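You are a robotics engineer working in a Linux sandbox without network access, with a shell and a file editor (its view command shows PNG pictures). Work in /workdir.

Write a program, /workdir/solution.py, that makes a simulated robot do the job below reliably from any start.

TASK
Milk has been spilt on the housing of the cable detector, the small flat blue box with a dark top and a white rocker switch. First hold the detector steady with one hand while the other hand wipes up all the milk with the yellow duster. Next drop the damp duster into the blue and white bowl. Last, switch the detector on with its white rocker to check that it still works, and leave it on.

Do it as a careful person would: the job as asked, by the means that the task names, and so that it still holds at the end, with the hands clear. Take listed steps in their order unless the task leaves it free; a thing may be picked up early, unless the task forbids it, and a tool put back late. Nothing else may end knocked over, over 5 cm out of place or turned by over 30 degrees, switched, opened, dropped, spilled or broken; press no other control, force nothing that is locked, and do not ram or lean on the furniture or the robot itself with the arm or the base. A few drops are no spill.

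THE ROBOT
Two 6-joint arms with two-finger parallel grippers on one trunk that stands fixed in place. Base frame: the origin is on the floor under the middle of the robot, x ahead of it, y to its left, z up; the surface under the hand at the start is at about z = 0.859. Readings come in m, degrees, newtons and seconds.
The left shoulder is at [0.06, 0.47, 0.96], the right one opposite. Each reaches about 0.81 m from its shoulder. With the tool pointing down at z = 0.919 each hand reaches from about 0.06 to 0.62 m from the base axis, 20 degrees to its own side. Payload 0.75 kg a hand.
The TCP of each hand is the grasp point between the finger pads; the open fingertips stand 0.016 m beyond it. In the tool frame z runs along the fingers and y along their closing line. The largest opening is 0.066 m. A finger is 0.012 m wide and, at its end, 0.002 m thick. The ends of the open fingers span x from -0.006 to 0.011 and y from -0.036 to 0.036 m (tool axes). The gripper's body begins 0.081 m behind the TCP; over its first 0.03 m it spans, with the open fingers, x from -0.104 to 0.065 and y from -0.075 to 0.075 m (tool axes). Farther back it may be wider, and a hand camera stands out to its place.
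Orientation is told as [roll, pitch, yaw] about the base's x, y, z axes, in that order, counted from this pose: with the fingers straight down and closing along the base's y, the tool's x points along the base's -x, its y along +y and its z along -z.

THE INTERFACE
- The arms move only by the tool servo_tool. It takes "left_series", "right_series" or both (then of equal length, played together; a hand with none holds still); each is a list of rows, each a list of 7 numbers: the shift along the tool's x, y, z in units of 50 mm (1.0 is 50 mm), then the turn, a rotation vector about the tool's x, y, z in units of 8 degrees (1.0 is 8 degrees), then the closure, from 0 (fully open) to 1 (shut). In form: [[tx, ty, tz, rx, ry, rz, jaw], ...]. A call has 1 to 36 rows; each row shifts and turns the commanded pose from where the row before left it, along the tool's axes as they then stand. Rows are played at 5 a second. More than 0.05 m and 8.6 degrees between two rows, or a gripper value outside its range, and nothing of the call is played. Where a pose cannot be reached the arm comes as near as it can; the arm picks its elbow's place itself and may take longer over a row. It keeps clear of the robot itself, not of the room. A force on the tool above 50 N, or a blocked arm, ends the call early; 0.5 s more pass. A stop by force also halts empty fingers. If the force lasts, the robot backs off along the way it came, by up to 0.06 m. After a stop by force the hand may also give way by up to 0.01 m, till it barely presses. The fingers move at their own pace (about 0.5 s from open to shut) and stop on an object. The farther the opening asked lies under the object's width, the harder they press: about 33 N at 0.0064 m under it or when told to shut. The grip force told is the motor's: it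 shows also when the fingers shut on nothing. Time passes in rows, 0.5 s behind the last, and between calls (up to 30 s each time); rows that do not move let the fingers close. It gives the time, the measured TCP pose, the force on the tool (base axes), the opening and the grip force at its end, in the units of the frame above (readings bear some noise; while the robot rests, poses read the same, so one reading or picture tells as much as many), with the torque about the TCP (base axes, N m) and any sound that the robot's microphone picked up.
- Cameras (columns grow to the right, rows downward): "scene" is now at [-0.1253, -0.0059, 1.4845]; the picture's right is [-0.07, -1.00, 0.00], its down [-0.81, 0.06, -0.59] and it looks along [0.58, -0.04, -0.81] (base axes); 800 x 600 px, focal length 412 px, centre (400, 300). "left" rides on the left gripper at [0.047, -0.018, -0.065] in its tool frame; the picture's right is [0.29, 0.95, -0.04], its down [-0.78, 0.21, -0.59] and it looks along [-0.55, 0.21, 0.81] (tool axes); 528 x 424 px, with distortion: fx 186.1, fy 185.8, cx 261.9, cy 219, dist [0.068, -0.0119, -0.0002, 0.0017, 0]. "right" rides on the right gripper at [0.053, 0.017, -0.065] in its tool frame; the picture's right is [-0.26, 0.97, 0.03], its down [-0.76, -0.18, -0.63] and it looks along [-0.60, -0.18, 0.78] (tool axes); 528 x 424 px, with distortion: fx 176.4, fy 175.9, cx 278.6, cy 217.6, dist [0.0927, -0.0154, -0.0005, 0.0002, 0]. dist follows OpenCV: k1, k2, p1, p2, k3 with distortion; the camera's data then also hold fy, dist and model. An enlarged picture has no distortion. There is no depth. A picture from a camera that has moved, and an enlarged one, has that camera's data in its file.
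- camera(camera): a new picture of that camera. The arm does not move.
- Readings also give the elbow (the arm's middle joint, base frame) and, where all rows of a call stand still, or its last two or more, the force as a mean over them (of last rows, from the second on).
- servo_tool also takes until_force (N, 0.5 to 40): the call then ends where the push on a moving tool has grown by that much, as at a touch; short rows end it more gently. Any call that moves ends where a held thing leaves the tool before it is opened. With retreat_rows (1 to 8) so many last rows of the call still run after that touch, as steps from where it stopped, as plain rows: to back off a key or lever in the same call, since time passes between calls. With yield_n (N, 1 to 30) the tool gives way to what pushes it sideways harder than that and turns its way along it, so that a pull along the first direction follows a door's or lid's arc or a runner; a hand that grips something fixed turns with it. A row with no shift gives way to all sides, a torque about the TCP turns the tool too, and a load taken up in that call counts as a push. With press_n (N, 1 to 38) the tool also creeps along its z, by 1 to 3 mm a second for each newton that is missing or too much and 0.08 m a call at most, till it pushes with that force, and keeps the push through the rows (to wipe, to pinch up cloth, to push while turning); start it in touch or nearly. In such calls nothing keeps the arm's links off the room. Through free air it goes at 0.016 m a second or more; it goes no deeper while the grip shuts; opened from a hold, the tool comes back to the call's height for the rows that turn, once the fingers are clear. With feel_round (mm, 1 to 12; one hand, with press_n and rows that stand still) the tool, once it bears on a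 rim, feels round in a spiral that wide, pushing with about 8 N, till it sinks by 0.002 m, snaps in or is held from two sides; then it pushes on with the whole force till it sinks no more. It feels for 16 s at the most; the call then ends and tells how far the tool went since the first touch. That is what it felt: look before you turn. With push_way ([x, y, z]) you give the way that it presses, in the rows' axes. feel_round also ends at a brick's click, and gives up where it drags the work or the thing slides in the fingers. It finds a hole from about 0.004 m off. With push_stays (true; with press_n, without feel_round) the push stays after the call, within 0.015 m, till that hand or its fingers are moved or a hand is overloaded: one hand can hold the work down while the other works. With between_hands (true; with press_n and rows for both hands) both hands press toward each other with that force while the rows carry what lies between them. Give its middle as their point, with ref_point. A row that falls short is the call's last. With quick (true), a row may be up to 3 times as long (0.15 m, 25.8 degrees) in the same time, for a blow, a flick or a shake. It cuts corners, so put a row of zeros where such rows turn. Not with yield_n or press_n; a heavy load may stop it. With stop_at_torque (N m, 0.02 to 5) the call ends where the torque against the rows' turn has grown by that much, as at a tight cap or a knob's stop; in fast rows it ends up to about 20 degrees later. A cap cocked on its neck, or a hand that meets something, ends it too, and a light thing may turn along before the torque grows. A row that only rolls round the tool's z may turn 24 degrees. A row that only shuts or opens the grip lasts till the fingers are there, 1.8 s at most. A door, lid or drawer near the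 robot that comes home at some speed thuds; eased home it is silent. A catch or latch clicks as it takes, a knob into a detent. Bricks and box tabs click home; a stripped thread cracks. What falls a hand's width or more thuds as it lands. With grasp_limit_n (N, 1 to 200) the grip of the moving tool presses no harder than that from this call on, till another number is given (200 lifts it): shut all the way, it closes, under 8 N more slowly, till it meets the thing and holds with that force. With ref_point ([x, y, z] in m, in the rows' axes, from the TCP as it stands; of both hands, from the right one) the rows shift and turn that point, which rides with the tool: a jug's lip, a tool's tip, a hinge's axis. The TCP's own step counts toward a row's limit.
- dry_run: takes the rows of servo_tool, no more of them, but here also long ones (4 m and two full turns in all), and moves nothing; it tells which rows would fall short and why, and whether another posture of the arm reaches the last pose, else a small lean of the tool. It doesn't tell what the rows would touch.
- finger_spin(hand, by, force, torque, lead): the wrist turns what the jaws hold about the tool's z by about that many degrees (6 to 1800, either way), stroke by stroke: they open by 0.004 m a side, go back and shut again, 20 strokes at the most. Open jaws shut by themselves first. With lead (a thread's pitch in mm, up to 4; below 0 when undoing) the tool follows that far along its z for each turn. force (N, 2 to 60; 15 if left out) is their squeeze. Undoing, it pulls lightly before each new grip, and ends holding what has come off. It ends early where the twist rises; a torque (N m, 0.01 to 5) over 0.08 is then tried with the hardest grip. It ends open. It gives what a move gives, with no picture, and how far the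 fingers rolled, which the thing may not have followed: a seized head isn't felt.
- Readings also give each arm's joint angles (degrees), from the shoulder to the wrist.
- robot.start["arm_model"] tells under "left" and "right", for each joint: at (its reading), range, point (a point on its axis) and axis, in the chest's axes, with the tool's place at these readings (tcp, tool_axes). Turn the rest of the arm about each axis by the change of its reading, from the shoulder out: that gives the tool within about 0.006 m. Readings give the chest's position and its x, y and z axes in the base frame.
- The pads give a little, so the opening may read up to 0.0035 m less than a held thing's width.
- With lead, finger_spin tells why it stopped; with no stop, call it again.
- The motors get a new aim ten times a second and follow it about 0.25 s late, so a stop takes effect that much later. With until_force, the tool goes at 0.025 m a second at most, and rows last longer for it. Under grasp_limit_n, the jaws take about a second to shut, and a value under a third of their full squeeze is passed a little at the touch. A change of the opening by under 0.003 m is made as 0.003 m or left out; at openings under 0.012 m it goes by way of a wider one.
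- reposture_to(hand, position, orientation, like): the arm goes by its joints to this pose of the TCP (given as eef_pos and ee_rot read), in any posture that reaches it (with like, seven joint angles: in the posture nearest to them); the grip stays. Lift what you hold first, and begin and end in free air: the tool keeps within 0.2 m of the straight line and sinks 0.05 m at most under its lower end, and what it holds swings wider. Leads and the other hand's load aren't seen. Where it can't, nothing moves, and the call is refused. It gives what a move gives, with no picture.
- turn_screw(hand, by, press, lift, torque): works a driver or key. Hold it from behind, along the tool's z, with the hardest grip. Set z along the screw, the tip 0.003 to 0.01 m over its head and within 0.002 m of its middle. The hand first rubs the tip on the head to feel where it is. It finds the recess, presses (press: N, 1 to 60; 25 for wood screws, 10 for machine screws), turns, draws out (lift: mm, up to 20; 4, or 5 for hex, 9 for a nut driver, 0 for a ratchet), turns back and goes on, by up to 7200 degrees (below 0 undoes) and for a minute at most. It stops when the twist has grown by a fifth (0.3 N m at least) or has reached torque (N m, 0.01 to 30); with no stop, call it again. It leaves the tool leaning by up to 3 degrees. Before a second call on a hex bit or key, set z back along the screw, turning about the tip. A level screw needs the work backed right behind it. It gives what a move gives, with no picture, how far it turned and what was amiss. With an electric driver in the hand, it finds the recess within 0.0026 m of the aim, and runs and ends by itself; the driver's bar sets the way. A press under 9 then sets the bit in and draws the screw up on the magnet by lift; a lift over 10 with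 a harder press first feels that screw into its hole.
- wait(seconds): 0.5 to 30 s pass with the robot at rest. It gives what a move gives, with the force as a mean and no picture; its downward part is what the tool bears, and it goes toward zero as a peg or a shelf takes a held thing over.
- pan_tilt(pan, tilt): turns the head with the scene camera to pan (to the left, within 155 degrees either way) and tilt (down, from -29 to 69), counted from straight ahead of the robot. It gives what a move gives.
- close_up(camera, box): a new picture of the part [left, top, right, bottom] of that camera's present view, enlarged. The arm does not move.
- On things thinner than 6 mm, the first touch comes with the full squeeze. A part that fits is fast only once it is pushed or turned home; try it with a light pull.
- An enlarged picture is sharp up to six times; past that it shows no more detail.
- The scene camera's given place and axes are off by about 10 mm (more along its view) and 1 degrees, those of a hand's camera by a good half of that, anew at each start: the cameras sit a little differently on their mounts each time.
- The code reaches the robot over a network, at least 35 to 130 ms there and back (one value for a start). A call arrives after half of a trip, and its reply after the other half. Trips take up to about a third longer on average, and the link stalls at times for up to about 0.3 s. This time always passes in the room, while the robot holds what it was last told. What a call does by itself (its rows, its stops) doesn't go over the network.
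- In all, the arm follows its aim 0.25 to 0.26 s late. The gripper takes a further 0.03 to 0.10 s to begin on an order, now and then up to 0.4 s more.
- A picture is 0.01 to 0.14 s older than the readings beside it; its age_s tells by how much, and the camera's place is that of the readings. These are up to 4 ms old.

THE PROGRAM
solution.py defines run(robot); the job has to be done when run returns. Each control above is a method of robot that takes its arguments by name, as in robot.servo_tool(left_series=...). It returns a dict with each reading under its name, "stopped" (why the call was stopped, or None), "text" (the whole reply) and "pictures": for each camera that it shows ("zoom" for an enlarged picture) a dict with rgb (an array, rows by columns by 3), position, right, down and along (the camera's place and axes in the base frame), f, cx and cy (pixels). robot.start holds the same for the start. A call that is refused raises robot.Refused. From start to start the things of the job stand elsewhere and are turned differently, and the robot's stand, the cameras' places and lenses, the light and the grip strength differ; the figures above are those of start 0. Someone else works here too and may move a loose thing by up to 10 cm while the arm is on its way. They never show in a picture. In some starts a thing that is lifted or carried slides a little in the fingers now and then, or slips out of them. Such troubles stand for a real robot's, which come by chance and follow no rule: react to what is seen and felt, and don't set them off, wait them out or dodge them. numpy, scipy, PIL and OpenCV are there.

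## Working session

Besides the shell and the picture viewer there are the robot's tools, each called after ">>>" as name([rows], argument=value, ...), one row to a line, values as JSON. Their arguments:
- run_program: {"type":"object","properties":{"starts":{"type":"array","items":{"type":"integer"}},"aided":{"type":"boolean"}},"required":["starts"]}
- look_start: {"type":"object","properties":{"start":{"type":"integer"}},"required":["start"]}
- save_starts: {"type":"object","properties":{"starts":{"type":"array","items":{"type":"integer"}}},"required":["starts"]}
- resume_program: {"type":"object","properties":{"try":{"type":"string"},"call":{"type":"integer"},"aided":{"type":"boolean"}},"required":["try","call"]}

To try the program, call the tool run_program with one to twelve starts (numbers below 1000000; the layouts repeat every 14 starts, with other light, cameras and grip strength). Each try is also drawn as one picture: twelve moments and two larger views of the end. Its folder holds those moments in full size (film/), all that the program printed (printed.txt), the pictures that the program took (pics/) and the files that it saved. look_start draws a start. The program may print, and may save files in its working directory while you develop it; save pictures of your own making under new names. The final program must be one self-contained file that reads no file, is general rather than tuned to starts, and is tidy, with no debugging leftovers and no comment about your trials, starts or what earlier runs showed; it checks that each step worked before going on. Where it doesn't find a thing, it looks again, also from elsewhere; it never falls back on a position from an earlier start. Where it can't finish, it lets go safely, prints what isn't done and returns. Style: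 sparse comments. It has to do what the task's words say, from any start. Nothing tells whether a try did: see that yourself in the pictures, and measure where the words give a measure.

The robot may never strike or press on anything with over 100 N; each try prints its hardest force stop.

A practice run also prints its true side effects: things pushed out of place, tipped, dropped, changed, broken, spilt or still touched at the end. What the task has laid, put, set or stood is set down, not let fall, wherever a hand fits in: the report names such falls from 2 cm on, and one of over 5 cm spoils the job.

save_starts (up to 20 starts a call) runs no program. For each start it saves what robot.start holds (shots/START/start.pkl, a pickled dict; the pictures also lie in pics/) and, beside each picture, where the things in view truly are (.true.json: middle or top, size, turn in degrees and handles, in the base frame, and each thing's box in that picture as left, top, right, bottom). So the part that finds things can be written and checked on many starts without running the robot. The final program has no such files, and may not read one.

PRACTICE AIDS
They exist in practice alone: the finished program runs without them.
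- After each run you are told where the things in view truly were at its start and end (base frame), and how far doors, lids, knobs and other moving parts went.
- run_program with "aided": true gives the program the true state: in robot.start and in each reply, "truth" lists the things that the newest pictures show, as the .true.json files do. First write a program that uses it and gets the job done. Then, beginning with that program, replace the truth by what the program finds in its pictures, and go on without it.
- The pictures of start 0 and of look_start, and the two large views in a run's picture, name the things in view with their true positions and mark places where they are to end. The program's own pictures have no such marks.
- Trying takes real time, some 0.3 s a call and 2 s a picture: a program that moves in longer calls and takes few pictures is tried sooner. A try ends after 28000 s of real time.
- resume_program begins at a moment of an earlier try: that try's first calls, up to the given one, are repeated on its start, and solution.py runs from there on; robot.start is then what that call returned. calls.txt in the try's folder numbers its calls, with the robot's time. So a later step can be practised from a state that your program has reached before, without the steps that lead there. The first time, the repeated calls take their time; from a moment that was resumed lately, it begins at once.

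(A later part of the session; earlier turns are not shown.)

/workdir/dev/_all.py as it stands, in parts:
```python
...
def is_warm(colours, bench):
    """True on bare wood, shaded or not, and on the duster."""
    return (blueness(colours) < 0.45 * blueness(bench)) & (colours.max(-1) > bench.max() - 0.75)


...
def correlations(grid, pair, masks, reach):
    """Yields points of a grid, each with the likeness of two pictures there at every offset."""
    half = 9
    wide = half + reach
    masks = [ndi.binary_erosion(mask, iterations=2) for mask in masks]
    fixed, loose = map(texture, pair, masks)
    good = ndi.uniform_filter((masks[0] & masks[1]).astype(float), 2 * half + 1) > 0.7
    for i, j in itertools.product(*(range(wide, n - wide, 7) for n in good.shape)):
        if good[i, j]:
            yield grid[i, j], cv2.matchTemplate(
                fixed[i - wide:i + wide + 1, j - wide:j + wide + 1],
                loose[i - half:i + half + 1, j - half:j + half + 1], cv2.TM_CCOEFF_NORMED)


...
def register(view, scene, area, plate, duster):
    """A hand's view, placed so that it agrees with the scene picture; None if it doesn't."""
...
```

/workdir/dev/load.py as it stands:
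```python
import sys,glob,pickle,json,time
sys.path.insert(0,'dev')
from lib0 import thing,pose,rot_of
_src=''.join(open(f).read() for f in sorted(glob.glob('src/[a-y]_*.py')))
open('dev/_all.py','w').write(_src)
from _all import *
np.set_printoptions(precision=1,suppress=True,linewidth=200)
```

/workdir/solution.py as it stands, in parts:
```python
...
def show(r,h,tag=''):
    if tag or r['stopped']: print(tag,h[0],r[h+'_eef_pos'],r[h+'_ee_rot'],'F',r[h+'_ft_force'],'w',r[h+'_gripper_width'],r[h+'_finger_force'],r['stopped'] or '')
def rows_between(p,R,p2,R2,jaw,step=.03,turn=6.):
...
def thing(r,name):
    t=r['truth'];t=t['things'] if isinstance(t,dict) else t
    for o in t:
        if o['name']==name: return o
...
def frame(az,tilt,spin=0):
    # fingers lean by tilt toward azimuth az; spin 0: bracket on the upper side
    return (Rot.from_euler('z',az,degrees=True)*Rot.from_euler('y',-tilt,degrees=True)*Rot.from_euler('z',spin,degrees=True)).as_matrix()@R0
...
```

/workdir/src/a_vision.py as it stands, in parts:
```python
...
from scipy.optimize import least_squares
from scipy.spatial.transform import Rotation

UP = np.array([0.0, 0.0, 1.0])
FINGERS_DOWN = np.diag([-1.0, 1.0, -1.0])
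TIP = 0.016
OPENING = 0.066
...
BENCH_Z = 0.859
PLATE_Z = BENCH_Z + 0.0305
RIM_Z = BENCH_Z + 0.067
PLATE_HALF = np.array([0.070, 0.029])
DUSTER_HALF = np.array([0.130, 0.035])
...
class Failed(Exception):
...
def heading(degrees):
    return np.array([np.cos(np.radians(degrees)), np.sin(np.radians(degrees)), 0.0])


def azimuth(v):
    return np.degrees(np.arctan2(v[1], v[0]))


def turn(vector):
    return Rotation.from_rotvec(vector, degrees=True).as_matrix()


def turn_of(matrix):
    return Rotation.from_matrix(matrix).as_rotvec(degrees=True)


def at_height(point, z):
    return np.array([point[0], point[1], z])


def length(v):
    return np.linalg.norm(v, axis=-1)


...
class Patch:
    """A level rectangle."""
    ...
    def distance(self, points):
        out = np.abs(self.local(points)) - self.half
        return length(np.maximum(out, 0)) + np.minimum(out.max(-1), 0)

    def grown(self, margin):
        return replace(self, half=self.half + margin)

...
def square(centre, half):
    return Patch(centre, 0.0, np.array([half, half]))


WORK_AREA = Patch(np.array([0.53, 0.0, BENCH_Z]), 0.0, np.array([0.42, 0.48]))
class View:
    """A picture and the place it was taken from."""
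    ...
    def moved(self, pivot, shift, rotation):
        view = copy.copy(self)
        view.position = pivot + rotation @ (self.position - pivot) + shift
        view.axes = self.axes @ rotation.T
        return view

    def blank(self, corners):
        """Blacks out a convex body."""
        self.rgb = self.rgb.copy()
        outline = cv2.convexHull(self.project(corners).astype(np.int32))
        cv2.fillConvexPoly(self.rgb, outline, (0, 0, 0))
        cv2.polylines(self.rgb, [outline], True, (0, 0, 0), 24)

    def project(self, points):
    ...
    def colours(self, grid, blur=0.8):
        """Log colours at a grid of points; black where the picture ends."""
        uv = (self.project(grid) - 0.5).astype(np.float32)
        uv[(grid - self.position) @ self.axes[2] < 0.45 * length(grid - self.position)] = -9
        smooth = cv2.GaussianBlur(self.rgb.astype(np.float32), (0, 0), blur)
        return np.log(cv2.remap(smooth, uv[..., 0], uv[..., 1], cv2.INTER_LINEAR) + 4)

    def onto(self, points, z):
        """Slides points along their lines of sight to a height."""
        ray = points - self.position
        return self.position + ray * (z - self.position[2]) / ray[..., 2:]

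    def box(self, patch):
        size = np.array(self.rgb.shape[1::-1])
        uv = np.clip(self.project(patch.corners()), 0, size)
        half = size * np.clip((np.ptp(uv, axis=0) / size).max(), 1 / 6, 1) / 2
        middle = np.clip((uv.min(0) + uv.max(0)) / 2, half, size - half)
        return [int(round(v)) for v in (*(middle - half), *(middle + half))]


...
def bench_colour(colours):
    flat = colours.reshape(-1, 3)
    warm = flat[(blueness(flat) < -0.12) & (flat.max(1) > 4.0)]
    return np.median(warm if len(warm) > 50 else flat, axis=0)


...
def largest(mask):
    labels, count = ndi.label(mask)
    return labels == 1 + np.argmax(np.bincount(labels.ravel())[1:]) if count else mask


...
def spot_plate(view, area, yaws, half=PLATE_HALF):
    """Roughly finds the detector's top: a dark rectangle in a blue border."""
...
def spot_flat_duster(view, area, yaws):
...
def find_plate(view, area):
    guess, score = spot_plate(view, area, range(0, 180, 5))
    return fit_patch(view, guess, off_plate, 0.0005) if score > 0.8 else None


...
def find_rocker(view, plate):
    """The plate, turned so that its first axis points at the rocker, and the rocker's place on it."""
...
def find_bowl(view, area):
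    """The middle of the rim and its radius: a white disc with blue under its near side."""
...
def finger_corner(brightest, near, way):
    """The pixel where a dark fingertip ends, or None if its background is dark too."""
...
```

```bash
cd /workdir && cat > src/c_arms.py <<'E'


SHOULDER = {"left": np.array([0.06, 0.47, 0.96]), "right": np.array([0.06, -0.47, 0.96])}
UPPER_ARM, FOREARM, HAND = 0.306, 0.300, 0.216
# In tool axes from the fingertips: balls (x, y, z, radius) and the corners of an open finger
FINGER_BALLS = np.array([[0, 0, -0.008, 0.009], [0, 0.008, -0.031, 0.015],
                         [0, 0.02, -0.061, 0.024]])
BODY_BALLS = np.array([[0.005, y, -0.111, 0.032] for y in (-0.055, -0.02, 0.02, 0.055)]
                      + [[0.054, 0, -0.091, 0.03], [-0.082, 0, -0.124, 0.034],
                         [-0.045, 0, -0.151, 0.022], [0, 0, -0.156, 0.038]])
FINGER = np.array([[0.006, 0.0335, 0], [-0.006, 0.0335, 0], [0.024, 0.0335, -0.076],
                   [-0.024, 0.0335, -0.076], [0.022, 0.085, -0.076]])


@dataclass
class Pose:
    """The place of the fingertips and the tool's axes."""
    tip: np.ndarray
    axes: np.ndarray

    def point(self, local):
        return self.tip + np.asarray(local) @ self.axes.T

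    def shifted(self, shift):
        return Pose(self.tip + shift, self.axes)

    def back(self, distance):
        return self.shifted(-distance * self.axes[:, 2])


def tool_axes(yaw, lean=0, toward=None):
    """Fingers down and turned by yaw, then leant so that they point toward a bearing."""
    toward = yaw if toward is None else toward
    return turn(heading(toward - 90) * lean) @ turn(UP * yaw) @ FINGERS_DOWN


def wrapped(degrees):
    return (degrees + 180) % 360 - 180


def gap_between(balls, others):
    return (length(balls[:, None, :3] - others[:, :3]) - balls[:, 3:] - others[:, 3]).min()


class Posture:
    """The joints of an arm at a pose."""

    def __init__(self, side, pose):
        shoulder, self.wrist = SHOULDER[side], pose.back(HAND).tip
        self.stretch = length(self.wrist - shoulder)
        hinge = heading(azimuth(self.wrist - shoulder) + 90)
        cosine = (FOREARM ** 2 + self.stretch ** 2 - UPPER_ARM ** 2) / (2 * FOREARM * self.stretch)
        bend = turn(hinge * np.degrees(np.arccos(np.clip(cosine, -1, 1))))
        self.forearm = bend @ (self.wrist - shoulder) / self.stretch
        fingers = pose.axes[:, 2]
        knuckle = np.cross(self.forearm, fingers)
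        self.pitch = azimuth([self.forearm @ fingers, length(knuckle)])
        knuckle /= length(knuckle) + 1e-9
        self.twist = azimuth([knuckle @ hinge, knuckle @ np.cross(self.forearm, hinge)])
        self.roll = azimuth([knuckle @ pose.axes[:, 1], knuckle @ pose.axes[:, 0]])
        self.axes = np.array([UP, hinge, hinge, self.forearm, knuckle, fingers])
        self.pivots = np.array([shoulder, shoulder, self.wrist - FOREARM * self.forearm]
                               + [self.wrist] * 3)

    @property
    def strain(self):
        """Nothing well inside the arm's range, about 1 near its limits."""
        excess = [(self.stretch - 0.57) / 0.015, (abs(self.pitch - 70) - 42) / 8,
                  (abs(self.twist) - 60) / 40, (abs(self.roll) - 145) / 15]
        return (np.maximum(excess, 0) ** 4).sum()


class Hand:
    """One arm. Poses are in the frame of the scene camera unless they are called raw."""

    def __init__(self, rig, side):
        self.rig, self.side = rig, side
        self.closure = 0.0
        raw = self.raw_pose
        self.mounted = View(rig.readings["pictures"][side]).moved(raw.tip, -raw.tip, raw.axes.T)
        self.brightest = self.mounted.rgb.max(2)

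    def read(self, name):
        return self.rig.readings[f"{self.side}_{name}"]

    @property
    def raw_pose(self):
        axes = Rotation.from_euler("xyz", self.read("ee_rot"), True).as_matrix() @ FINGERS_DOWN
        return Pose(self.read("eef_pos") + TIP * axes[:, 2], axes)

    @property
    def pose(self):
        raw = self.raw_pose
        error = self.rig.error_at(self, raw)
        return Pose(raw.tip + error[:3], turn(error[3:]) @ raw.axes)

    def to_raw(self, pose):
        error = self.rig.error_at(self, pose.shifted(-self.rig.scene_shift))
        return Pose(pose.tip - error[:3], turn(-error[3:]) @ pose.axes)

    @property
    def is_loaded(self):
        return self.closure == 1 and self.read("gripper_width") > 0.0009

    def bearing(self, point):
        return azimuth(point - SHOULDER[self.side])

    def posture(self, pose):
        return Posture(self.side, pose.shifted(-self.rig.scene_shift))

    def balls(self, pose, closure):
        finger = FINGER_BALLS + [0, OPENING * (1 - closure) / 2, 0, 0]
        local = np.vstack([finger, finger * [1, -1, 1, 1], BODY_BALLS])
        arm = pose.back(HAND).tip - np.outer([0, 0.06, 0.12, 0.18], self.posture(pose).forearm)
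        return np.vstack([np.c_[pose.point(local[:, :3]), local[:, 3]], np.c_[arm, [0.04] * 4]])

    def path(self, start, end, count):
        """Poses along a straight line, turning the way that the wrist allows."""
        ends = []
        for pose in (start, end):
            fingers, out = pose.axes[:, 2], self.bearing(pose.tip)
            lean = heading(azimuth(fingers) - 90) * azimuth([-fingers[2], length(fingers[:2])])
            yaw = azimuth(-turn(-lean) @ pose.axes[:, 0])
            ends.append(np.r_[pose.tip, lean, out + wrapped(yaw - out)])
        return [Pose(x[:3], turn(x[3:6]) @ tool_axes(x[6])) for x in np.linspace(*ends, count + 1)]

    def rows(self, poses, speed):
        stops = [self.raw_pose] + [self.to_raw(pose) for pose in poses]
        rows = []
        for start, end in zip(stops, stops[1:]):
            for count in itertools.count(int(length(end.tip - start.tip) * 5 / speed) + 1):
                way = [pose.back(TIP) for pose in self.path(start, end, count)]
                steps = np.array([[*((b.tip - a.tip) @ a.axes / 0.05),
                                   *(turn_of(a.axes.T @ b.axes) / 8), self.closure]
                                  for a, b in zip(way, way[1:])])
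                if length(steps[:, 3:6]).max() < 1:
                    break
            rows += steps.tolist()
        return rows

    def move(self, *poses, speed=0.15, **options):
        return self.rig.play({self: self.rows(poses, speed)}, **options)

    def settle(self, pose, tolerance=0.002):
        """Takes out what friction has left of a move."""
        for _ in range(4):
            miss = self.pose.tip - pose.tip
            if length(miss * [1, 1, 0.5]) < tolerance:
                break
            self.move(pose)

    def grip(self, closure):
        self.closure = closure
        self.rig.play({self: [[0] * 6 + [closure]] * 2})

    def press(self, force, closures, **options):
        self.closure = closures[-1]
        return self.rig.play({self: [[0] * 6 + [closure] for closure in closures]}, press_n=force,
                             push_way=(-self.raw_pose.axes[2]).tolist(), **options)

    def look(self):
        view = View(self.rig.robot.camera(camera=self.side)["pictures"][self.side])
        if self.closure == 0:
            self.brightest = np.maximum(self.brightest, view.rgb.max(2))
        finger = FINGER - [0, self.closure * OPENING / 2, 0]
        for sign in (1, -1):
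            view.blank(self.raw_pose.point(finger * [1, sign, 1] - self.rig.mount_error(self)))
        return view

    def fingertips_seen(self):
        """Yields how a fingertip's pixel depends on the camera's mount, and how far it is off."""
        for sign in (1, -1):
            corner = FINGER[0] * [1, sign, 1]
            expected = self.mounted.project(corner)
            slopes = (self.mounted.project(corner + np.eye(3) * 0.001) - expected).T / 0.001
            way = slopes @ [1, -sign, 0]
            seen = finger_corner(self.brightest, expected, way / length(way))
            if seen is not None:
                yield -slopes, seen - expected


class Rig:
    """The robot, and a linear model of how far its readings are off.

    The model's terms are, for each arm, six joint offsets and the shift and turn of its camera,
    then the shift, turn and stretch of the scene camera's frame.
    """
    SPREAD = np.array(([1] * 3 + [3] * 3 + [0.005] * 3 + [0.6] * 3) * 2
                      + [0.015, 0.015, 0.007, 0.5, 0.5, 1, 0.02, 0.02, 0.02])

    def __init__(self, robot):
        self.robot, self.readings = robot, robot.start
        self.hands = [Hand(self, "left"), Hand(self, "right")]
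        self.terms = np.zeros(len(self.SPREAD))
        self.evidence = [np.c_[np.diag(1 / self.SPREAD), self.terms]]

    @property
    def scene_shift(self):
        return self.terms[24:27]

    def columns(self, hand, start, end):
        first = 12 * self.hands.index(hand)
        return slice(first + start, first + end)

    def mount_error(self, hand):
        return self.terms[self.columns(hand, 6, 9)]

    def effects(self, hand, raw, of_camera=False):
        posture, place = Posture(hand.side, raw), raw.tip - [0.35, 0, BENCH_Z]
        effects = np.zeros((6, len(self.terms)))
        effects[:, self.columns(hand, 0, 6)] = np.c_[
            np.radians(np.cross(posture.axes, raw.tip - posture.pivots)), posture.axes].T
        effects[:, self.columns(hand, 6, 12)] = np.kron(np.eye(2), raw.axes) * of_camera
        effects[:, 24:30] = np.eye(6)
        effects[:3, 29:] = np.c_[np.radians(np.cross(UP, place)), np.diag(place)]
        return effects

    def error_at(self, hand, raw, of_camera=False):
        return self.effects(hand, raw, of_camera) @ self.terms

    def placed(self, hand, view):
        error = self.error_at(hand, hand.raw_pose, True)
        return view.moved(hand.raw_pose.tip, error[:3], turn(error[3:]))

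    def learn(self, hand, view, true_view):
        raw, rotation = hand.raw_pose, true_view.axes.T @ view.axes
        shift = true_view.position + rotation @ (raw.tip - view.position) - raw.tip
        noise = np.array([[0.002, 0.002, 0.003, 0.5, 0.5, 0.5]]).T
        log("learn", hand.side, "surprise", (np.r_[shift, turn_of(rotation)] - self.error_at(hand, raw, True)) * [1e3, 1e3, 1e3, 1, 1, 1], register.last)  #dev
        self.evidence.append(np.c_[self.effects(hand, raw, True), np.r_[shift, turn_of(rotation)]]
                             / noise)
        system = np.vstack(self.evidence)
        for each in self.hands:
            for slopes, pixels in each.fingertips_seen():
                rows = np.zeros((2, system.shape[1]))
                rows[:, self.columns(each, 6, 9)], rows[:, -1] = slopes, pixels
                system = np.vstack([system, rows / 2.5])
        self.terms = np.linalg.lstsq(system[:, :-1], system[:, -1], rcond=None)[0]
        log("   joints", self.terms[self.columns(hand, 0, 6)], "mount", self.mount_error(hand) * 1e3, len(list(hand.fingertips_seen())), "scene", self.scene_shift * 1e3, self.terms[30:] * 100)  #dev

    def play(self, series, **options):
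        """Plays rows for one or both hands."""
        count = max(map(len, series.values()))
        full = {f"{hand.side}_series": rows + [[0] * 6 + rows[-1][6:]] * (count - len(rows))
                for hand, rows in series.items()}
        for first in range(0, count, 36):
            self.readings = self.robot.servo_tool(
                **{name: rows[first:first + 36] for name, rows in full.items()}, **options)
            trace(self, series, options)  #dev
            if self.readings["stopped"]:
                break
        return self.readings
E
cat > src/d_job.py <<'E'


HOLD_CLOSURE = 0.42
HOLD_FORCE = 8
CARRY_Z = BENCH_Z + 0.19


def cheapest(options):
    """The plan and cost of the cheapest of (cost, plan) pairs."""
    cost, plan = min(options, key=lambda option: option[0], default=(np.inf, None))
    return plan, cost


def crowding(gap):
    return max(0.0, (0.03 - gap) / 0.02) ** 4


class Job:
    def __init__(self, robot):
        self.robot, self.rig = robot, Rig(robot)
        self.left, self.right = self.rig.hands

    def picture(self, patch=None):
        if patch is None:
            return View(self.robot.camera(camera="scene")["pictures"]["scene"])
        reply = self.robot.close_up(camera="scene", box=self.overview.box(patch))
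        return View(reply["pictures"]["zoom"])

    def park(self, *hands):
        series = {}
        for hand in hands:
            hand.closure = 0.0
            rest = at_height(SHOULDER[hand.side] * 0.8 + [0.2, 0, 0], BENCH_Z + 0.22)
            lifted = hand.pose.shifted(UP * max(0, BENCH_Z + 0.14 - hand.pose.tip[2]))
            series[hand] = hand.rows([lifted, Pose(rest, tool_axes(hand.bearing(rest)))], 0.2)
        self.rig.play(series)

    def survey(self):
        self.rig.readings = self.robot.pan_tilt(pan=0, tilt=48)
        self.overview = self.picture()
        self.scene = self.picture(square(np.array([0.45, 0, BENCH_Z]), 0.33))
        guess, _ = spot_plate(self.scene, WORK_AREA, range(0, 180, 5))
        self.inspect(guess)
        self.duster, score = spot_flat_duster(self.scene, WORK_AREA, range(0, 180, 2))
        self.home = self.duster
        self.bowl = find_bowl(self.scene, WORK_AREA)
        self.obstacles = cKDTree(np.vstack([find_clutter(self.overview, self.plate, self.bowl),
                                            bowl_points(self.bowl)]))
        log("survey", self.plate, self.rocker * 1e3, self.duster, score, self.bowl)  #dev

    def inspect(self, guess):
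        close = self.picture(square(guess.centre, 0.11))
        plate = find_plate(close, square(guess.centre, 0.13))
        self.plate, self.rocker = find_rocker(close, plate)
        return close

    def cost(self, hand, pose, closure):
        """Grows as a pose nears the arm's limits, the bench or the things that stand on it."""
        balls = hand.balls(pose, closure)
        gaps = self.obstacles.query(balls[:, :3])[0]
        gaps[6:] = np.minimum(gaps[6:], balls[6:, 2] - PLATE_Z)
        return hand.posture(pose).strain + crowding((gaps - balls[:, 3]).min())

    def sight(self, hand, target):
        """Ties a hand to the scene from where it is; gives its view, or None."""
        view = hand.look()
        area = square(at_height(target, BENCH_Z), 0.19)
        found = register(self.rig.placed(hand, view), self.scene, area, self.plate, self.duster)
        keep("sight", hand.side, view, found, self.rig.placed(hand, view), self.scene, area, self.plate, self.duster)  #dev
        if found:
            self.rig.learn(hand, view, found)
        else: log("sight failed", hand.side, register.last)  #dev
        return found

    def overlook(self, hand, target, yaw):
        """A pose from which a hand's camera has a good view of the bench around target."""
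        poses = ((lean, Pose(at_height(target, BENCH_Z), tool_axes(yaw, lean, hand.bearing(target)))
                  .back(0.14)) for lean in (0, 10, 20, 30, 40))
        return cheapest((lean / 20 + self.cost(hand, pose, 0), pose) for lean, pose in poses)[0]

    def holds(self):
        """Yields ways to press on one end of the detector, with a finger on each side of its axis."""
        for end, yaw, lean in itertools.product((0, 180), (-15, 0, 15, 165, 180, 195),
                                                (0, 10, 20, 30, 40)):
            inward = self.plate.yaw + end + 180
            skew = (yaw + 90) % 180 - 90
            pose = Pose(self.plate.centre - heading(inward) * (self.plate.half[0] - 0.013),
                        tool_axes(inward + yaw, lean, inward + skew))
            cost = self.cost(self.left, pose, HOLD_CLOSURE)
            cost += self.left.posture(pose.shifted(UP * 0.07)).strain
            yield cost + (lean / 30) ** 2 + abs(skew) / 30, pose

    def strokes(self):
        """Yields ways to draw the duster across the detector: down, over it and up again."""
        middle = self.plate.point([-0.003, 0])
        across = self.plate.axes[1] * np.sign(self.plate.local(self.bowl.centre)[1])
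        out = self.right.bearing(middle)
        for yaw, lean, toward, beyond in itertools.product(
                (-20, 0, 20, 160, 180, 200), (20, 30, 40, 50), (-40, -20, 0, 20, 40), (0.05, 0.025)):
            axes = tool_axes(self.plate.yaw + yaw, lean, out + toward)
            poses = [Pose(middle + across * aside + UP * up, axes) for aside, up in
                     ((-0.06, 0.09), (-0.04, 0), (beyond - 0.01, 0), (beyond, 0.09))]
            cost = max(self.right.posture(pose).strain for pose in poses)
            if cost < 8:
                cost = max(self.cost(self.right, pose.shifted(UP * 0.02), 1) for pose in poses)
                skew = (yaw + 90) % 180 - 90
                yield cost + (lean / 45) ** 2 + abs(skew) / 40 + 0.5 * (beyond < 0.05), poses

    def plan_wipe(self):
        holds = [(cost, pose, self.left.balls(pose, HOLD_CLOSURE))
                 for cost, pose in self.holds() if cost < 8]
        options = []
        for cost, poses in self.strokes():
            swept = np.vstack([self.right.balls(step.shifted(UP * 0.02), 1)
                               for a, b in zip(poses, poses[1:]) for step in self.right.path(a, b, 2)])
            options += [(cost + more + crowding(gap_between(swept, balls) - 0.005), (hold, poses))
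                        for more, hold, balls in holds]
        plan, cost = cheapest(options)
        log("plan cost", cost, describe(self.left, plan[0]), [describe(self.right, p) for p in plan[1][::3]], "gap", [round(gap_between(self.right.balls(p.shifted(UP * .02), 1), self.left.balls(plan[0], HOLD_CLOSURE)), 3) for p in plan[1]])  #dev
        if cost > 20:
            raise Failed("the hands can't both get at the detector")
        return plan

    def hold_detector(self):
        hand, centre = self.left, self.plate.centre
        hand.move(self.overlook(hand, centre, hand.bearing(centre)), speed=0.2)
        self.sight(hand, centre)
        hold, stroke = self.plan_wipe()
        hand.move(hold.back(0.09))
        self.sight(hand, centre)
        hand.closure = HOLD_CLOSURE
        hand.move(hold.shifted(UP * 0.03))
        hand.settle(hold.shifted(UP * 0.018))
        hand.press(HOLD_FORCE, [HOLD_CLOSURE] * 16, push_stays=True)
        snap(self, centre)  #dev
        return hold, stroke

    def pinches(self, hand):
        for yaw in (90, 270):
            pose = Pose(self.duster.centre, tool_axes(self.duster.yaw + yaw))
            yield self.cost(hand, pose, 0) + abs(hand.posture(pose).roll) / 200, pose

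    def pick_up(self, hand):
        spot = 0.65 * self.duster.centre + 0.35 * self.plate.centre
        pinch, _ = cheapest(self.pinches(hand))
        for yaw in (hand.bearing(spot) + 20, azimuth(-pinch.axes[:, 0])):
            hand.move(self.overlook(hand, spot, yaw), speed=0.2)
            self.sight(hand, spot)
        hand.move(pinch.shifted(UP * 0.06), pinch.shifted(UP * 0.025))
        hand.settle(pinch.shifted(UP * 0.012), 0.004)
        hand.press(8, [0] * 14 + [1] * 4)
        hand.move(pinch.shifted(UP * 0.2), speed=0.1)
        snap(self, hand.pose.tip - UP * .06)  #dev
        if not hand.is_loaded:
            raise Failed("no grip on the duster")

    def wipe(self, stroke, height):
        hand = self.right
        start, near, far, end = (pose.shifted(UP * height) for pose in stroke)
        aside = hand.pose
        hand.move(start.back(0.05), start, speed=0.1)
        snap(self, self.plate.centre + UP * .03)  #dev
        hand.move(near.shifted(UP * 0.02), speed=0.08)
        hand.settle(near, 0.004)
        snap(self, self.plate.centre + UP * .03)  #dev
        hand.move(far, speed=0.06)
        snap(self, self.plate.centre + UP * .03)  #dev
        hand.move(end, far, near, start, speed=0.06)
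        hand.move(start.back(0.05), aside, speed=0.1)

    def wipe_up(self):
        hold, stroke = self.hold_detector()
        self.pick_up(self.right)
        self.wipe(stroke, 0.02)
        self.left.move(self.left.pose.shifted(UP * 0.09), speed=0.08)
        self.park(self.left)
        self.inspect(self.plate)
        log("after wipe", self.plate)  #dev

    def exchanges(self, giver, taker):
        """Yields poses for two hands, the taker's fingers round the cloth that hangs from the giver."""
        for along, height, swing, flip, give, take in itertools.product(
                (-0.06, 0, 0.06), (0, 0.04), (-30, -15, 0, 15, 30), (0, 180), (0, 15, 30), (60, 75)):
            tip = at_height(self.home.point([along, 0]), CARRY_Z + height)
            way = taker.bearing(tip) + swing
            offer = Pose(tip, tool_axes(way + flip, give, way + 180))
            grasp = Pose(tip + 0.025 * (offer.axes[:, 2] - UP) + 0.008 * heading(way),
                         tool_axes(way, take))
            gap = gap_between(giver.balls(offer, 1), taker.balls(grasp, 0))
            cost = self.cost(giver, offer, 1) + crowding(gap + 0.005) + give / 30 + 10 * height
            cost += max(self.cost(taker, pose, 0) for pose in (grasp, grasp.back(0.08)))
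            yield cost, (offer, grasp)

    def hand_over(self, giver, taker):
        (offer, grasp), cost = cheapest(self.exchanges(giver, taker))
        log("handover cost", cost, describe(giver, offer), describe(taker, grasp), gap_between(giver.balls(offer, 1), taker.balls(grasp, 0)))  #dev
        giver.move(offer, speed=0.1)
        giver.settle(offer, 0.004)
        taker.move(grasp.back(0.1), speed=0.2)
        taker.settle(grasp.back(0.08), 0.004)
        snap(self, grasp.tip, taker)  #dev
        taker.move(grasp, speed=0.08)
        taker.grip(1)
        snap(self, grasp.tip)  #dev
        if not taker.is_loaded:
            raise Failed("the other hand missed the duster")
        giver.grip(0)
        giver.move(offer.back(0.02).shifted(0.08 * heading(azimuth(grasp.axes[:, 2]))))
        self.park(giver)
        snap(self, grasp.tip)  #dev

    def drops(self, hand):
        tip = self.bowl.centre + UP * 0.01
        for swing, lean in itertools.product((-30, -15, 0, 15, 30), (20, 30, 40, 50)):
            pose = Pose(tip, tool_axes(hand.bearing(tip) + swing, lean))
            cost = self.cost(hand, pose, 0.3) + hand.posture(pose.shifted(UP * 0.12)).strain
            yield cost + abs(swing) / 60 + (50 - lean) / 50, pose

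    def bin_duster(self):
        self.hand_over(self.right, self.left)
        hand = self.left
        drop, cost = cheapest(self.drops(hand))
        log("drop cost", cost, describe(hand, drop))  #dev
        hand.move(hand.pose.back(0.05).shifted(UP * 0.05), drop.shifted(UP * 0.13), speed=0.1)
        hand.settle(drop.shifted(UP * 0.12), 0.005)
        snap(self, self.bowl.centre + UP * .04)  #dev
        hand.move(drop, speed=0.06)
        hand.settle(drop, 0.005)
        snap(self, self.bowl.centre)  #dev
        hand.grip(0.2)
        hand.move(drop.back(0.08).shifted(UP * 0.06))
        self.park(hand)
        snap(self, self.bowl.centre)  #dev

    def touches(self, hand, spot):
        """Yields ways to set the shut fingertips on the rocker's raised half."""
        for yaw, lean in itertools.product((0, 180), (0, 10, 20, 30)):
            pose = Pose(spot, tool_axes(self.plate.yaw + yaw, lean, hand.bearing(spot)))
            cost = self.cost(hand, pose, 1) + hand.posture(pose.shifted(UP * 0.07)).strain
            yield cost + lean / 15 + abs(hand.posture(pose).roll) / 200, pose

    def switch_on(self):
        hand = self.left
        spot = self.plate.point(self.rocker - [0.009, 0]) + UP * 0.008
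        touch, cost = cheapest(self.touches(hand, spot))
        log("touch cost", cost, describe(hand, touch))  #dev
        self.scene = self.picture(square(np.array([0.45, 0, BENCH_Z]), 0.33))
        hand.move(touch.shifted(UP * 0.08), speed=0.2)
        self.sight(hand, spot)
        hand.closure = 1
        hand.move(touch.shifted(UP * 0.025))
        hand.settle(touch.shifted(UP * 0.012), 0.0015)
        snap(self, spot, hand)  #dev
        hand.press(8, [1] * 12)
        snap(self, spot, hand)  #dev
        hand.move(hand.pose.shifted(UP * 0.09), speed=0.08)
        self.park(hand)
        self.inspect(self.plate)


def run(robot):
    job = Job(robot)
    job.park(job.left, job.right)
    job.survey()
    try:
        job.wipe_up()
        job.bin_duster()
        job.switch_on()
    except Failed as failure:
        print(failure)
E
cat > src/y_dev.py <<'E'


import pickle
np.set_printoptions(precision=1, suppress=True, linewidth=200)
KEPT = []


def _fmt(a):
    if isinstance(a, Patch):
        return "P(%s yaw %.1f half %s)" % (a.centre * 1000, a.yaw, a.half * 1000)
    if isinstance(a, (float, np.floating)):
        return "%.3f" % a
    if isinstance(a, list):
        return "[" + " ".join(map(_fmt, a)) + "]"
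    return str(a)


def log(*a):
    with open("log.txt", "a") as f:
        f.write(" ".join(map(_fmt, a)) + "\n")


def describe(hand, pose):
    p, z = hand.posture(pose), pose.axes[:, 2]
    return "<%s tip %s lean %.0f to %.0f br %.0f | d %.3f q %.0f %.0f %.0f>" % (
        hand.side[0], np.round(pose.tip * 1000), np.degrees(np.arccos(min(1, -z[2]))), azimuth(z), azimuth(-pose.axes[:, 0]), p.stretch, p.twist, p.pitch, p.roll)


def trace(rig, series, options):
    r = rig.readings
    extra = [l for l in r["text"].split("\n") if l and not l.startswith(("left", "right", "chest", "head", "time"))]
    for hand in series:
        log("  . %.1f" % r["time"], describe(hand, hand.pose), "F", hand.read("ft_force"), "w", str(hand.read("gripper_width")), str(hand.read("finger_force")), options.get("press_n", ""), r["stopped"] or "", extra or "", r.get("sound") or "")


def snap(job, point, hand=None):
    job.picture(square(point, 0.14))
    if hand:
        job.robot.camera(camera=hand.side)


def keep(*a):
    KEPT.append([("View" if isinstance(x, View) else "Patch", dict(x.__dict__)) if isinstance(x, (View, Patch)) else x for x in a])
    pickle.dump(KEPT[-1], open("kept%02d.pkl" % len(KEPT), "wb"))
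E
cat >> src/a_vision.py <<'E'


def bowl_points(bowl):
    return np.array([bowl.centre + heading(angle) * (bowl.half[0] - drop / 3) - UP * drop
                     for angle in range(0, 360, 6) for drop in (0, 0.02, 0.04)])


def find_clutter(view, plate, bowl):
    """Points that other things may fill: those that stand on the bench and hide it."""
    floor = WORK_AREA.grown(0.1).grid(0.01)
    wood = bench_colour(view.colours(floor))
    top = largest(ndi.binary_opening(is_warm(view.colours(floor), wood), iterations=2))
    outline = cv2.convexHull(np.argwhere(top)[:, ::-1].astype(np.int32))
    standing = cv2.fillConvexPoly(np.zeros(top.shape, np.uint8), outline, 1) > 0
    points = []
    for height in np.arange(0, 0.125, 0.01):
        grid = floor + UP * height
        standing &= ~is_warm(view.colours(grid), wood)
        for share in (0, 0.5, 1):
            standing &= plate.distance(view.onto(grid, BENCH_Z + share * 0.03)) > 0.015
            through = view.onto(grid, BENCH_Z + share * (RIM_Z - BENCH_Z)) - bowl.centre
            standing &= length(through[..., :2]) > bowl.half[0] + 0.01
        points.append(grid[standing])
    return np.vstack(points)
E
sed -i 's/^from scipy.spatial.transform import Rotation/from scipy.spatial import cKDTree\nfrom scipy.spatial.transform import Rotation/' src/a_vision.py
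cat > dev/build.sh <<'E'
#!/bin/bash
# build.sh [final]
cd /workdir
if [ "$1" = final ]; then cat src/[a-x]_*.py | grep -v '#dev$' > solution.py; else cat src/[a-y]_*.py > solution.py; fi
python3 -c "import ast;ast.parse(open('solution.py').read())" && wc -l solution.py
E
chmod +x dev/build.sh; dev/build.sh
cat > dev/t6.py <<'E'
from load import *
import _all
_all.log=lambda *a:print(*map(_all._fmt,a))
class Fake: pass
for s in range(14):
    d=pickle.load(open(f'shots/{s}/start.pkl','rb'));d['truth']=json.load(open(f'shots/{s}/pics/000_scene.true.json'))
    r=Fake();r.start=d;j=Job(r)
    det,du,bo,sw=(thing(d,n) for n in('cable detector','yellow duster','cereal bowl','cable detector switch'))
    c=at_height(det['centre'],PLATE_Z);j.plate=Patch(c,azimuth(np.array(sw['centre'])-c),PLATE_HALF);j.rocker=np.array([.045,0])
    j.duster=j.home=Patch(at_height(du['centre'],BENCH_Z+.003),90.,DUSTER_HALF)
    j.bowl=square(at_height(bo['centre'],RIM_Z),bo['size'][0]/2)
    j.obstacles=cKDTree(bowl_points(j.bowl))
    t=time.time();print(s,_all._fmt(j.plate))
    try:j.plan_wipe()
    except Failed as e:print(e)
    (o,g),c=cheapest(j.exchanges(j.right,j.left));print('  ho %.1f'%c,describe(j.right,o),describe(j.left,g),round(gap_between(j.right.balls(o,1),j.left.balls(g,0)),3))
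    p,c=cheapest(j.drops(j.left));print('  drop %.1f'%c,describe(j.left,p),'right %.1f'%cheapest(j.drops(j.right))[1],'t %.1f'%(time.time()-t))
E
python3 dev/t6.py
```

```text
1056 solution.py
0 P([364.   94.  889.5] yaw -45.9 half [70. 29.])
plan cost 3.674 <l tip [324. 135. 890.] lean 30 to -31 br 149 | d 0.348 q 28 30 131> [<r tip [319.  54. 979.] lean 50 to 82 br 145 | d 0.459 q 43 29 -108> <r tip [380. 114. 979.] lean 50 to 82 br 145 | d 0.538 q 35 38 -99>] gap [0.048 0.041 0.020 0.022]
  ho 0.9 <r tip [ 359. -152. 1049.] lean 15 to 86 br 86 | d 0.494 q 11 81 -45> <l tip [ 359. -154. 1000.] lean 75 to -94 br -94 | d 0.530 q -89 40 102> 0.025
  drop 0.3 <l tip [566. 158. 936.] lean 40 to -32 br -32 | d 0.477 q -0 29 0> right 4046.6 t 1.1
1 P([343.  124.  889.5] yaw -59.5 half [70. 29.])
plan cost 3.337 <l tip [314. 173. 890.] lean 30 to -74 br 106 | d 0.319 q -33 31 -121> [<r tip [290.  96. 979.] lean 50 to 85 br 133 | d 0.482 q 38 29 -85> <r tip [385. 152. 979.] lean 50 to 85 br 133 | d 0.574 q 31 45 -78>] gap [0.047 0.057 0.022 0.034]
  ho 0.9 <r tip [ 349. -151. 1049.] lean 15 to 85 br 85 | d 0.488 q 10 80 -43> <l tip [ 349. -153. 1000.] lean 75 to -95 br -95 | d 0.525 q -90 40 103> 0.025
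  drop 0.2 <l tip [546. 168. 936.] lean 40 to -32 br -32 | d 0.456 q 0 26 -0> right 3426.2 t 1.4
2 P([304.  102.  889.5] yaw -114.9 half [70. 29.])
plan cost 4.074 <l tip [328. 154. 890.] lean 20 to -100 br 80 | d 0.394 q -22 51 -108> [<r tip [251. 130. 979.] lean 40 to 67 br 65 | d 0.525 q -7 41 12> <r tip [351.  84. 979.] lean 40 to 67 br 65 | d 0.521 q 6 40 -7>] gap [0.037 0.028 0.026 0.023]
  ho 0.8 <r tip [ 306. -200. 1049.] lean 15 to 80 br 80 | d 0.437 q 9 77 -39> <l tip [ 306. -202. 1000.] lean 75 to -100 br -100 | d 0.553 q -84 40 95> 0.025
  drop 0.4 <l tip [461. 121. 936.] lean 30 to -41 br -41 | d 0.454 q 0 39 -0> right 12.2 t 2.2
3 P([374.   45.  889.5] yaw 142.1 half [70. 29.])
plan cost 2.781 <l tip [329.  80. 890.] lean 30 to -38 br 142 | d 0.390 q 22 31 141> [<r tip [340.  -4. 979.] lean 50 to 98 br 154 | d 0.457 q 55 49 -128> <r tip [407.  83. 979.] lean 50 to 98 br 154 | d 0.560 q 46 57 -112>] gap [0.052 0.057 0.019 0.037]
  ho 0.8 <r tip [ 371. -173. 1049.] lean 15 to 86 br 86 | d 0.491 q 11 81 -48> <l tip [ 371. -175. 1000.] lean 75 to -94 br -94 | d 0.553 q -84 40 95> 0.025
  drop 1.3 <l tip [680. 182. 936.] lean 50 to -25 br -25 | d 0.531 q -0 23 0> right 49948.6 t 1.8
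4 P([348.   88.  889.5] yaw -110.9 half [70. 29.])
plan cost 1.792 <l tip [368. 141. 890.] lean 20 to -111 br 69 | d 0.444 q -22 60 -96> [<r tip [293. 112. 979.] lean 40 to 63 br 71 | d 0.523 q -7 40 4> <r tip [396.  73. 979.] lean 40 to 63 br 71 | d 0.533 q 5 42 -15>] gap [0.034 0.032 0.022 0.025]
  ho 0.8 <r tip [ 337. -192. 1049.] lean 15 to 83 br 83 | d 0.459 q 10 78 -44> <l tip [ 337. -194. 1000.] lean 75 to -97 br -97 | d 0.556 q -83 40 93> 0.025
  drop 0.2 <l tip [532. 147. 936.] lean 40 to -34 br -34 | d 0.456 q 0 26 -0> right 1173.7 t 1.7
5 P([409.  118.  889.5] yaw 140.4 half [70. 29.])
plan cost 4.506 <l tip [365. 154. 890.] lean 30 to -40 br -40 | d 0.352 q 10 25 -16> [<r tip [373.  70. 979.] lean 50 to 79 br 150 | d 0.497 q 39 32 -113> <r tip [427. 135. 979.] lean 50 to 79 br 150 | d 0.578 q 29 45 -100>] gap [0.048 0.056 0.017 0.017]
  ho 0.9 <r tip [ 421. -129. 1049.] lean 15 to 91 br 91 | d 0.549 q 12 88 -52> <l tip [ 421. -131. 1000.] lean 75 to -89 br -89 | d 0.539 q -87 40 99> 0.025
  drop 2.8 <l tip [716. 226. 936.] lean 50 to -20 br -20 | d 0.547 q -0 26 0> right 138202.8 t 0.7
6 P([299.  133.  889.5] yaw 143.9 half [70. 29.])
plan cost 2.872 <l tip [253. 167. 890.] lean 30 to -36 br 144 | d 0.287 q 32 28 125> [<r tip [266.  83. 979.] lean 50 to 88 br 154 | d 0.464 q 43 29 -112> <r tip [316. 151. 979.] lean 50 to 88 br 154 | d 0.544 q 34 39 -101>] gap [0.051 0.057 0.027 0.027]
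  ho 1.0 <r tip [ 294. -172. 1049.] lean 15 to 80 br 80 | d 0.445 q 8 76 -34> <l tip [ 294. -174. 1000.] lean 75 to -100 br -100 | d 0.523 q -90 40 103> 0.025
  drop 0.2 <l tip [514. 104. 936.] lean 40 to -39 br -39 | d 0.466 q -0 27 -0> right 68.9 t 1.0
7 P([315.   82.  889.5] yaw 87.5 half [70. 29.])
plan cost 1.436 <l tip [318. 139. 890.] lean 20 to -93 br 87 | d 0.390 q -20 47 -120> [<r tip [255.  82. 979.] lean 40 to 85 br 88 | d 0.488 q 20 39 -33> <r tip [365.  77. 979.] lean 40 to 85 br 88 | d 0.536 q 26 49 -44>] gap [0.037 0.032 0.029 0.030]
  ho 0.8 <r tip [ 297. -208. 1049.] lean 15 to 139 br 139 | d 0.466 q 15 92 -100> <l tip [ 298. -209. 1000.] lean 75 to -41 br -41 | d 0.557 q 83 40 -93> 0.025
  drop 0.3 <l tip [483. 126. 936.] lean 40 to -39 br -39 | d 0.430 q -0 24 0> right 64.0 t 1.4
8 P([355.   83.  889.5] yaw -33.3 half [70. 29.])
plan cost 2.982 <l tip [307. 114. 890.] lean 30 to -33 br 147 | d 0.355 q 28 30 130> [<r tip [320.  35. 979.] lean 50 to 102 br 159 | d 0.479 q 53 50 -126> <r tip [366. 106. 979.] lean 50 to 102 br 159 | d 0.559 q 46 57 -113>] gap [0.047 0.052 0.029 0.022]
  ho 0.9 <r tip [ 383. -153. 1049.] lean 15 to 147 br 147 | d 0.555 q 15 103 -107> <l tip [ 384. -154. 1000.] lean 75 to -33 br -33 | d 0.541 q 87 40 -98> 0.025
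  drop 0.2 <l tip [629. 203. 936.] lean 40 to -25 br -25 | d 0.510 q 0 33 -0> right 33733.1 t 1.1
9 P([323.  110.  889.5] yaw -88.8 half [70. 29.])
plan cost 1.813 <l tip [322. 167. 890.] lean 20 to -89 br 91 | d 0.371 q -20 46 -120> [<r tip [263. 112. 979.] lean 40 to 86 br 93 | d 0.517 q 18 42 -34> <r tip [373. 114. 979.] lean 40 to 86 br 93 | d 0.570 q 23 55 -43>] gap [0.034 0.031 0.023 0.025]
  ho 0.9 <r tip [ 288. -184. 1049.] lean 15 to 79 br 79 | d 0.435 q 8 76 -34> <l tip [ 288. -186. 1000.] lean 75 to -101 br -101 | d 0.532 q -89 40 101> 0.025
  drop 0.2 <l tip [499. 133. 936.] lean 40 to -38 br -38 | d 0.438 q -0 25 0> right 200.8 t 1.5
10 P([304.   53.  889.5] yaw -56.7 half [70. 29.])
plan cost 2.395 <l tip [273. 101. 890.] lean 30 to -42 br 138 | d 0.346 q 26 28 136> [<r tip [252.  23. 979.] lean 40 to 105 br 128 | d 0.464 q 38 50 -85> <r tip [344.  83. 979.] lean 40 to 105 br 128 | d 0.559 q 35 64 -80>] gap [0.046 0.044 0.024 0.037]
  ho 0.7 <r tip [ 285. -235. 1049.] lean 15 to 78 br 78 | d 0.408 q 9 77 -39> <l tip [ 285. -236. 1000.] lean 75 to -102 br -102 | d 0.578 q -76 40 85> 0.025
  drop 0.4 <l tip [480. 135. 936.] lean 40 to -39 br -39 | d 0.423 q -0 23 0> right 101.8 t 1.7
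11 P([312.   98.  889.5] yaw -65.1 half [70. 29.])
plan cost 2.849 <l tip [288. 150. 890.] lean 30 to -80 br 100 | d 0.321 q -33 31 -120> [<r tip [256.  75. 979.] lean 40 to 86 br 97 | d 0.485 q 21 39 -42> <r tip [356. 122. 979.] lean 40 to 86 br 97 | d 0.567 q 22 54 -45>] gap [0.046 0.041 0.026 0.035]
  ho 0.8 <r tip [ 291. -200. 1049.] lean 15 to 79 br 79 | d 0.428 q 9 76 -36> <l tip [ 291. -202. 1000.] lean 75 to -101 br -101 | d 0.548 q -85 40 96> 0.025
  drop 0.3 <l tip [510. 154. 936.] lean 40 to -35 br -35 | d 0.435 q -0 24 0> right 807.7 t 1.1
12 P([428.   67.  889.5] yaw 105.3 half [70. 29.])
plan cost 2.510 <l tip [413. 122. 890.] lean 30 to -75 br 105 | d 0.422 q -29 39 -123> [<r tip [371.  48. 979.] lean 40 to 75 br 112 | d 0.508 q 20 42 -62> <r tip [453.  71. 979.] lean 40 to 75 br 112 | d 0.572 q 21 54 -63>] gap [0.051 0.054 0.024 0.029]
  ho 0.7 <r tip [ 432. -154. 1049.] lean 15 to 91 br 91 | d 0.543 q 12 88 -55> <l tip [ 432. -156. 1000.] lean 75 to -89 br -89 | d 0.565 q -80 40 90> 0.025
  drop 0.2 <l tip [615. 178. 936.] lean 40 to -28 br -28 | d 0.508 q -0 33 0> right 17093.4 t 1.0
13 P([352.   78.  889.5] yaw 164.4 half [70. 29.])
plan cost 3.117 <l tip [297.  93. 890.] lean 30 to -16 br 164 | d 0.390 q 36 44 103> [<r tip [339.  19. 979.] lean 50 to 102 br 173 | d 0.479 q 53 52 -146> <r tip [362. 101. 979.] lean 50 to 102 br 173 | d 0.552 q 46 56 -132>] gap [0.051 0.051 0.022 0.026]
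  ho 0.7 <r tip [ 335. -217. 1049.] lean 15 to 142 br 142 | d 0.488 q 14 95 -107> <l tip [ 336. -218. 1000.] lean 75 to -38 br -38 | d 0.578 q 76 40 -85> 0.025
  drop 0.2 <l tip [604. 186. 936.] lean 40 to -28 br -28 | d 0.495 q 0 31 -0> right 16661.8 t 1.4
```

```bash
cd /workdir && sed -i 's/+ give \/ 30 + 10 \* height$/+ give \/ 30 + 10 * height\n            cost += 10 * length(tip - self.plate.centre)/' src/d_job.py && dev/build.sh
```

```text
1057 solution.py
```

>>> run_program(starts=[0,7,5])

```text
start 0: the program ran to its end; ended at 128 s after 74 calls; force stops 0; side effects: none; picture: runs/012_start0/film.png
truly, at the start (base frame, m): yellow duster middle [0.359, -0.152, 0.86], its own corners [[0.333, -0.283, 0.86], [0.333, -0.282, 0.862], [0.318, -0.027, 0.862], [0.316, -0.025, 0.86]], 53% lying open; cable detector middle [0.364, 0.094, 0.874], turned 135.0 degrees; cereal bowl middle [0.566, 0.158, 0.891], turned 162.0 degrees; cable detector switch middle [0.396, 0.061, 0.893], turned to -12.0 degrees (shut -12.0, open 12.0); vice jaw middle [0.58, -0.282, 0.959], slid to 0.0 (shut 0.0, open 0.064); moisture meter middle [0.304, 0.455, 0.872], turned -98.0 degrees
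truly, at the end (base frame, m): yellow duster middle [0.577, 0.175, 0.888], its own corners [[0.555, 0.189, 0.867], [0.571, 0.199, 0.873], [0.533, 0.166, 0.867], [0.543, 0.18, 0.867]], 21% lying open; cable detector middle [0.365, 0.092, 0.874], turned 134.0 degrees; cereal bowl middle [0.566, 0.158, 0.891], turned 162.0 degrees; cable detector switch middle [0.397, 0.06, 0.893], turned to -12.0 degrees (shut -12.0, open 12.0); moisture meter middle [0.304, 0.455, 0.872], turned -98.0 degrees; moisture meter switch middle [0.31, 0.501, 0.889], turned to -12.0 degrees (shut -12.0, open 12.0); pipe press middle [0.341, 0.701, 1.016], turned -172.0 degrees; vice jaw middle [0.58, -0.282, 0.959], slid to 0.0 (shut 0.0, open 0.064); pipe press battery middle [0.349, 0.7, 0.885], turned -172.0 degrees; painted skirting length middle [0.554, 0.49, 0.87], turned -90.0 degrees; vice handle middle [0.614, -0.36, 0.903], turned to 0.0 degrees (shut 0.0, open 2880.0)
truly, parts that move: cable detector switch turns from -12 (shut) to 12 (open) degrees: -12 at the start, -12 to -8.9 on the way, -12 at the end; vice jaw slides from 0 (shut) to 64 (open) mm: 0 at the start, 0 to 0 on the way, 0 at the end; moisture meter switch turns from -12 (shut) to 12 (open) degrees: -12 at the start, -12 to -12 on the way, -12 at the end; vice handle turns from 0 (shut) to 2880 (open) degrees: 0 at the start, 0 to 0 on the way, 0 at the end; digital level switch turns from -12 (shut) to 12 (open) degrees: -12 at the start, -12 to -12 on the way, -12 at the end

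start 7: the program ran to its end; ended at 117 s after 72 calls; force stops 0; side effects: none; picture: runs/012_start7/film.png
truly, at the start (base frame, m): yellow duster middle [0.297, -0.148, 0.867], its own corners [[0.257, -0.276, 0.867], [0.258, -0.275, 0.869], [0.27, -0.02, 0.869], [0.268, -0.018, 0.867]], 53% lying open; cable detector middle [0.315, 0.082, 0.881], turned -92.0 degrees; cereal bowl middle [0.483, 0.126, 0.9], turned 168.0 degrees; cable detector switch middle [0.317, 0.127, 0.9], turned to -12.0 degrees (shut -12.0, open 12.0); vice jaw middle [0.503, -0.3, 0.966], slid to 0.0 (shut 0.0, open 0.064); moisture meter middle [0.311, 0.461, 0.879], turned -53.0 degrees; moisture meter switch middle [0.283, 0.498, 0.896], turned to -12.0 degrees (shut -12.0, open 12.0); oak block middle [0.653, 0.021, 0.908], turned 42.0 degrees; vice handle middle [0.529, -0.382, 0.91], turned to 0.0 degrees (shut 0.0, open 2880.0)
truly, at the end (base frame, m): yellow duster middle [0.492, 0.129, 0.899], its own corners [[0.492, 0.141, 0.875], [0.498, 0.141, 0.875], [0.473, 0.123, 0.875], [0.471, 0.155, 0.876]], 15% lying open; cable detector middle [0.331, 0.096, 0.881], turned -73.0 degrees; cereal bowl middle [0.483, 0.126, 0.9], turned 168.0 degrees; cable detector switch middle [0.318, 0.139, 0.9], turned to 12.0 degrees (shut -12.0, open 12.0); moisture meter switch middle [0.283, 0.498, 0.896], turned to -12.0 degrees (shut -12.0, open 12.0); moisture meter middle [0.311, 0.461, 0.879], turned -53.0 degrees; vice jaw middle [0.503, -0.3, 0.966], slid to 0.0 (shut 0.0, open 0.064); vice handle middle [0.529, -0.382, 0.91], turned to 0.0 degrees (shut 0.0, open 2880.0); pipe press trigger middle [0.344, 0.699, 1.02], slid to -0.0 (shut 0.0,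 open 0.008); press jaw middle [0.283, 0.724, 1.066], slid to -0.0 (shut 0.0, open 0.018); pipe press middle [0.369, 0.703, 1.023], turned -178.0 degrees; painted skirting length middle [0.558, 0.456, 0.877], turned -100.0 degrees; pipe press battery middle [0.376, 0.7, 0.892], turned -178.0 degrees
truly, parts that move: cable detector switch turns from -12 (shut) to 12 (open) degrees: -12 at the start, -12 to 12 on the way, 12 at the end; vice jaw slides from 0 (shut) to 64 (open) mm: 0 at the start, 0 to 0 on the way, 0 at the end; moisture meter switch turns from -12 (shut) to 12 (open) degrees: -12 at the start, -12 to -12 on the way, -12 at the end; vice handle turns from 0 (shut) to 2880 (open) degrees: 0 at the start, 0 to 0 on the way, 0 at the end; pipe press trigger slides from 0 (shut) to 8 (open) mm: -0 at the start, -0 to -0 on the way, -0 at the end; press jaw slides from 0 (shut) to 18 (open) mm: -0 at the start, -0 to -0 on the way, -0 at the end

start 5: the program ran to its end; ended at 117 s after 69 calls; force stops 0; side effects: none; picture: runs/012_start5/film.png
truly, at the start (base frame, m): yellow duster middle [0.421, -0.129, 0.854], its own corners [[0.398, -0.261, 0.853], [0.398, -0.26, 0.855], [0.378, -0.005, 0.855], [0.376, -0.003, 0.853]], 53% lying open; cable detector middle [0.409, 0.118, 0.867], turned -39.0 degrees; cereal bowl middle [0.716, 0.226, 0.887], turned 0.0 degrees; cable detector switch middle [0.374, 0.147, 0.886], turned to -12.0 degrees (shut -12.0, open 12.0); moisture meter middle [0.362, 0.501, 0.865], turned -130.0 degrees; moisture meter switch middle [0.391, 0.537, 0.882], turned to -12.0 degrees (shut -12.0, open 12.0); vice jaw middle [0.645, -0.254, 0.952], slid to 0.0 (shut 0.0, open 0.064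)
truly, at the end (base frame, m): yellow duster middle [0.715, 0.24, 0.875], its own corners [[0.687, 0.226, 0.861], [0.729, 0.261, 0.869], [0.689, 0.21, 0.861], [0.695, 0.224, 0.861]], 17% lying open; cable detector middle [0.405, 0.122, 0.867], turned -40.0 degrees; cereal bowl middle [0.716, 0.226, 0.887], turned 0.0 degrees; cable detector switch middle [0.371, 0.15, 0.886], turned to 12.0 degrees (shut -12.0, open 12.0); moisture meter middle [0.362, 0.501, 0.865], turned -130.0 degrees; moisture meter switch middle [0.391, 0.537, 0.882], turned to -12.0 degrees (shut -12.0, open 12.0); press jaw middle [0.3, 0.734, 1.053], slid to -0.0 (shut 0.0, open 0.018); pipe press trigger middle [0.364, 0.717, 1.007], slid to -0.0 (shut 0.0, open 0.008); pipe press middle [0.388, 0.724, 1.009], turned -171.0 degrees
truly, parts that move: cable detector switch turns from -12 (shut) to 12 (open) degrees: -12 at the start, -12 to 12 on the way, 12 at the end; moisture meter switch turns from -12 (shut) to 12 (open) degrees: -12 at the start, -12 to -12 on the way, -12 at the end; vice jaw slides from 0 (shut) to 64 (open) mm: 0 at the start, 0 to 0 on the way, 0 at the end; pipe press trigger slides from 0 (shut) to 8 (open) mm: -0 at the start, -0 to -0 on the way, -0 at the end; press jaw slides from 0 (shut) to 18 (open) mm: -0 at the start, -0 to -0 on the way, -0 at the end; vice handle turns from 0 (shut) to 2880 (open) degrees: 0 at the start, 0 to 0 on the way, 0 at the end
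```

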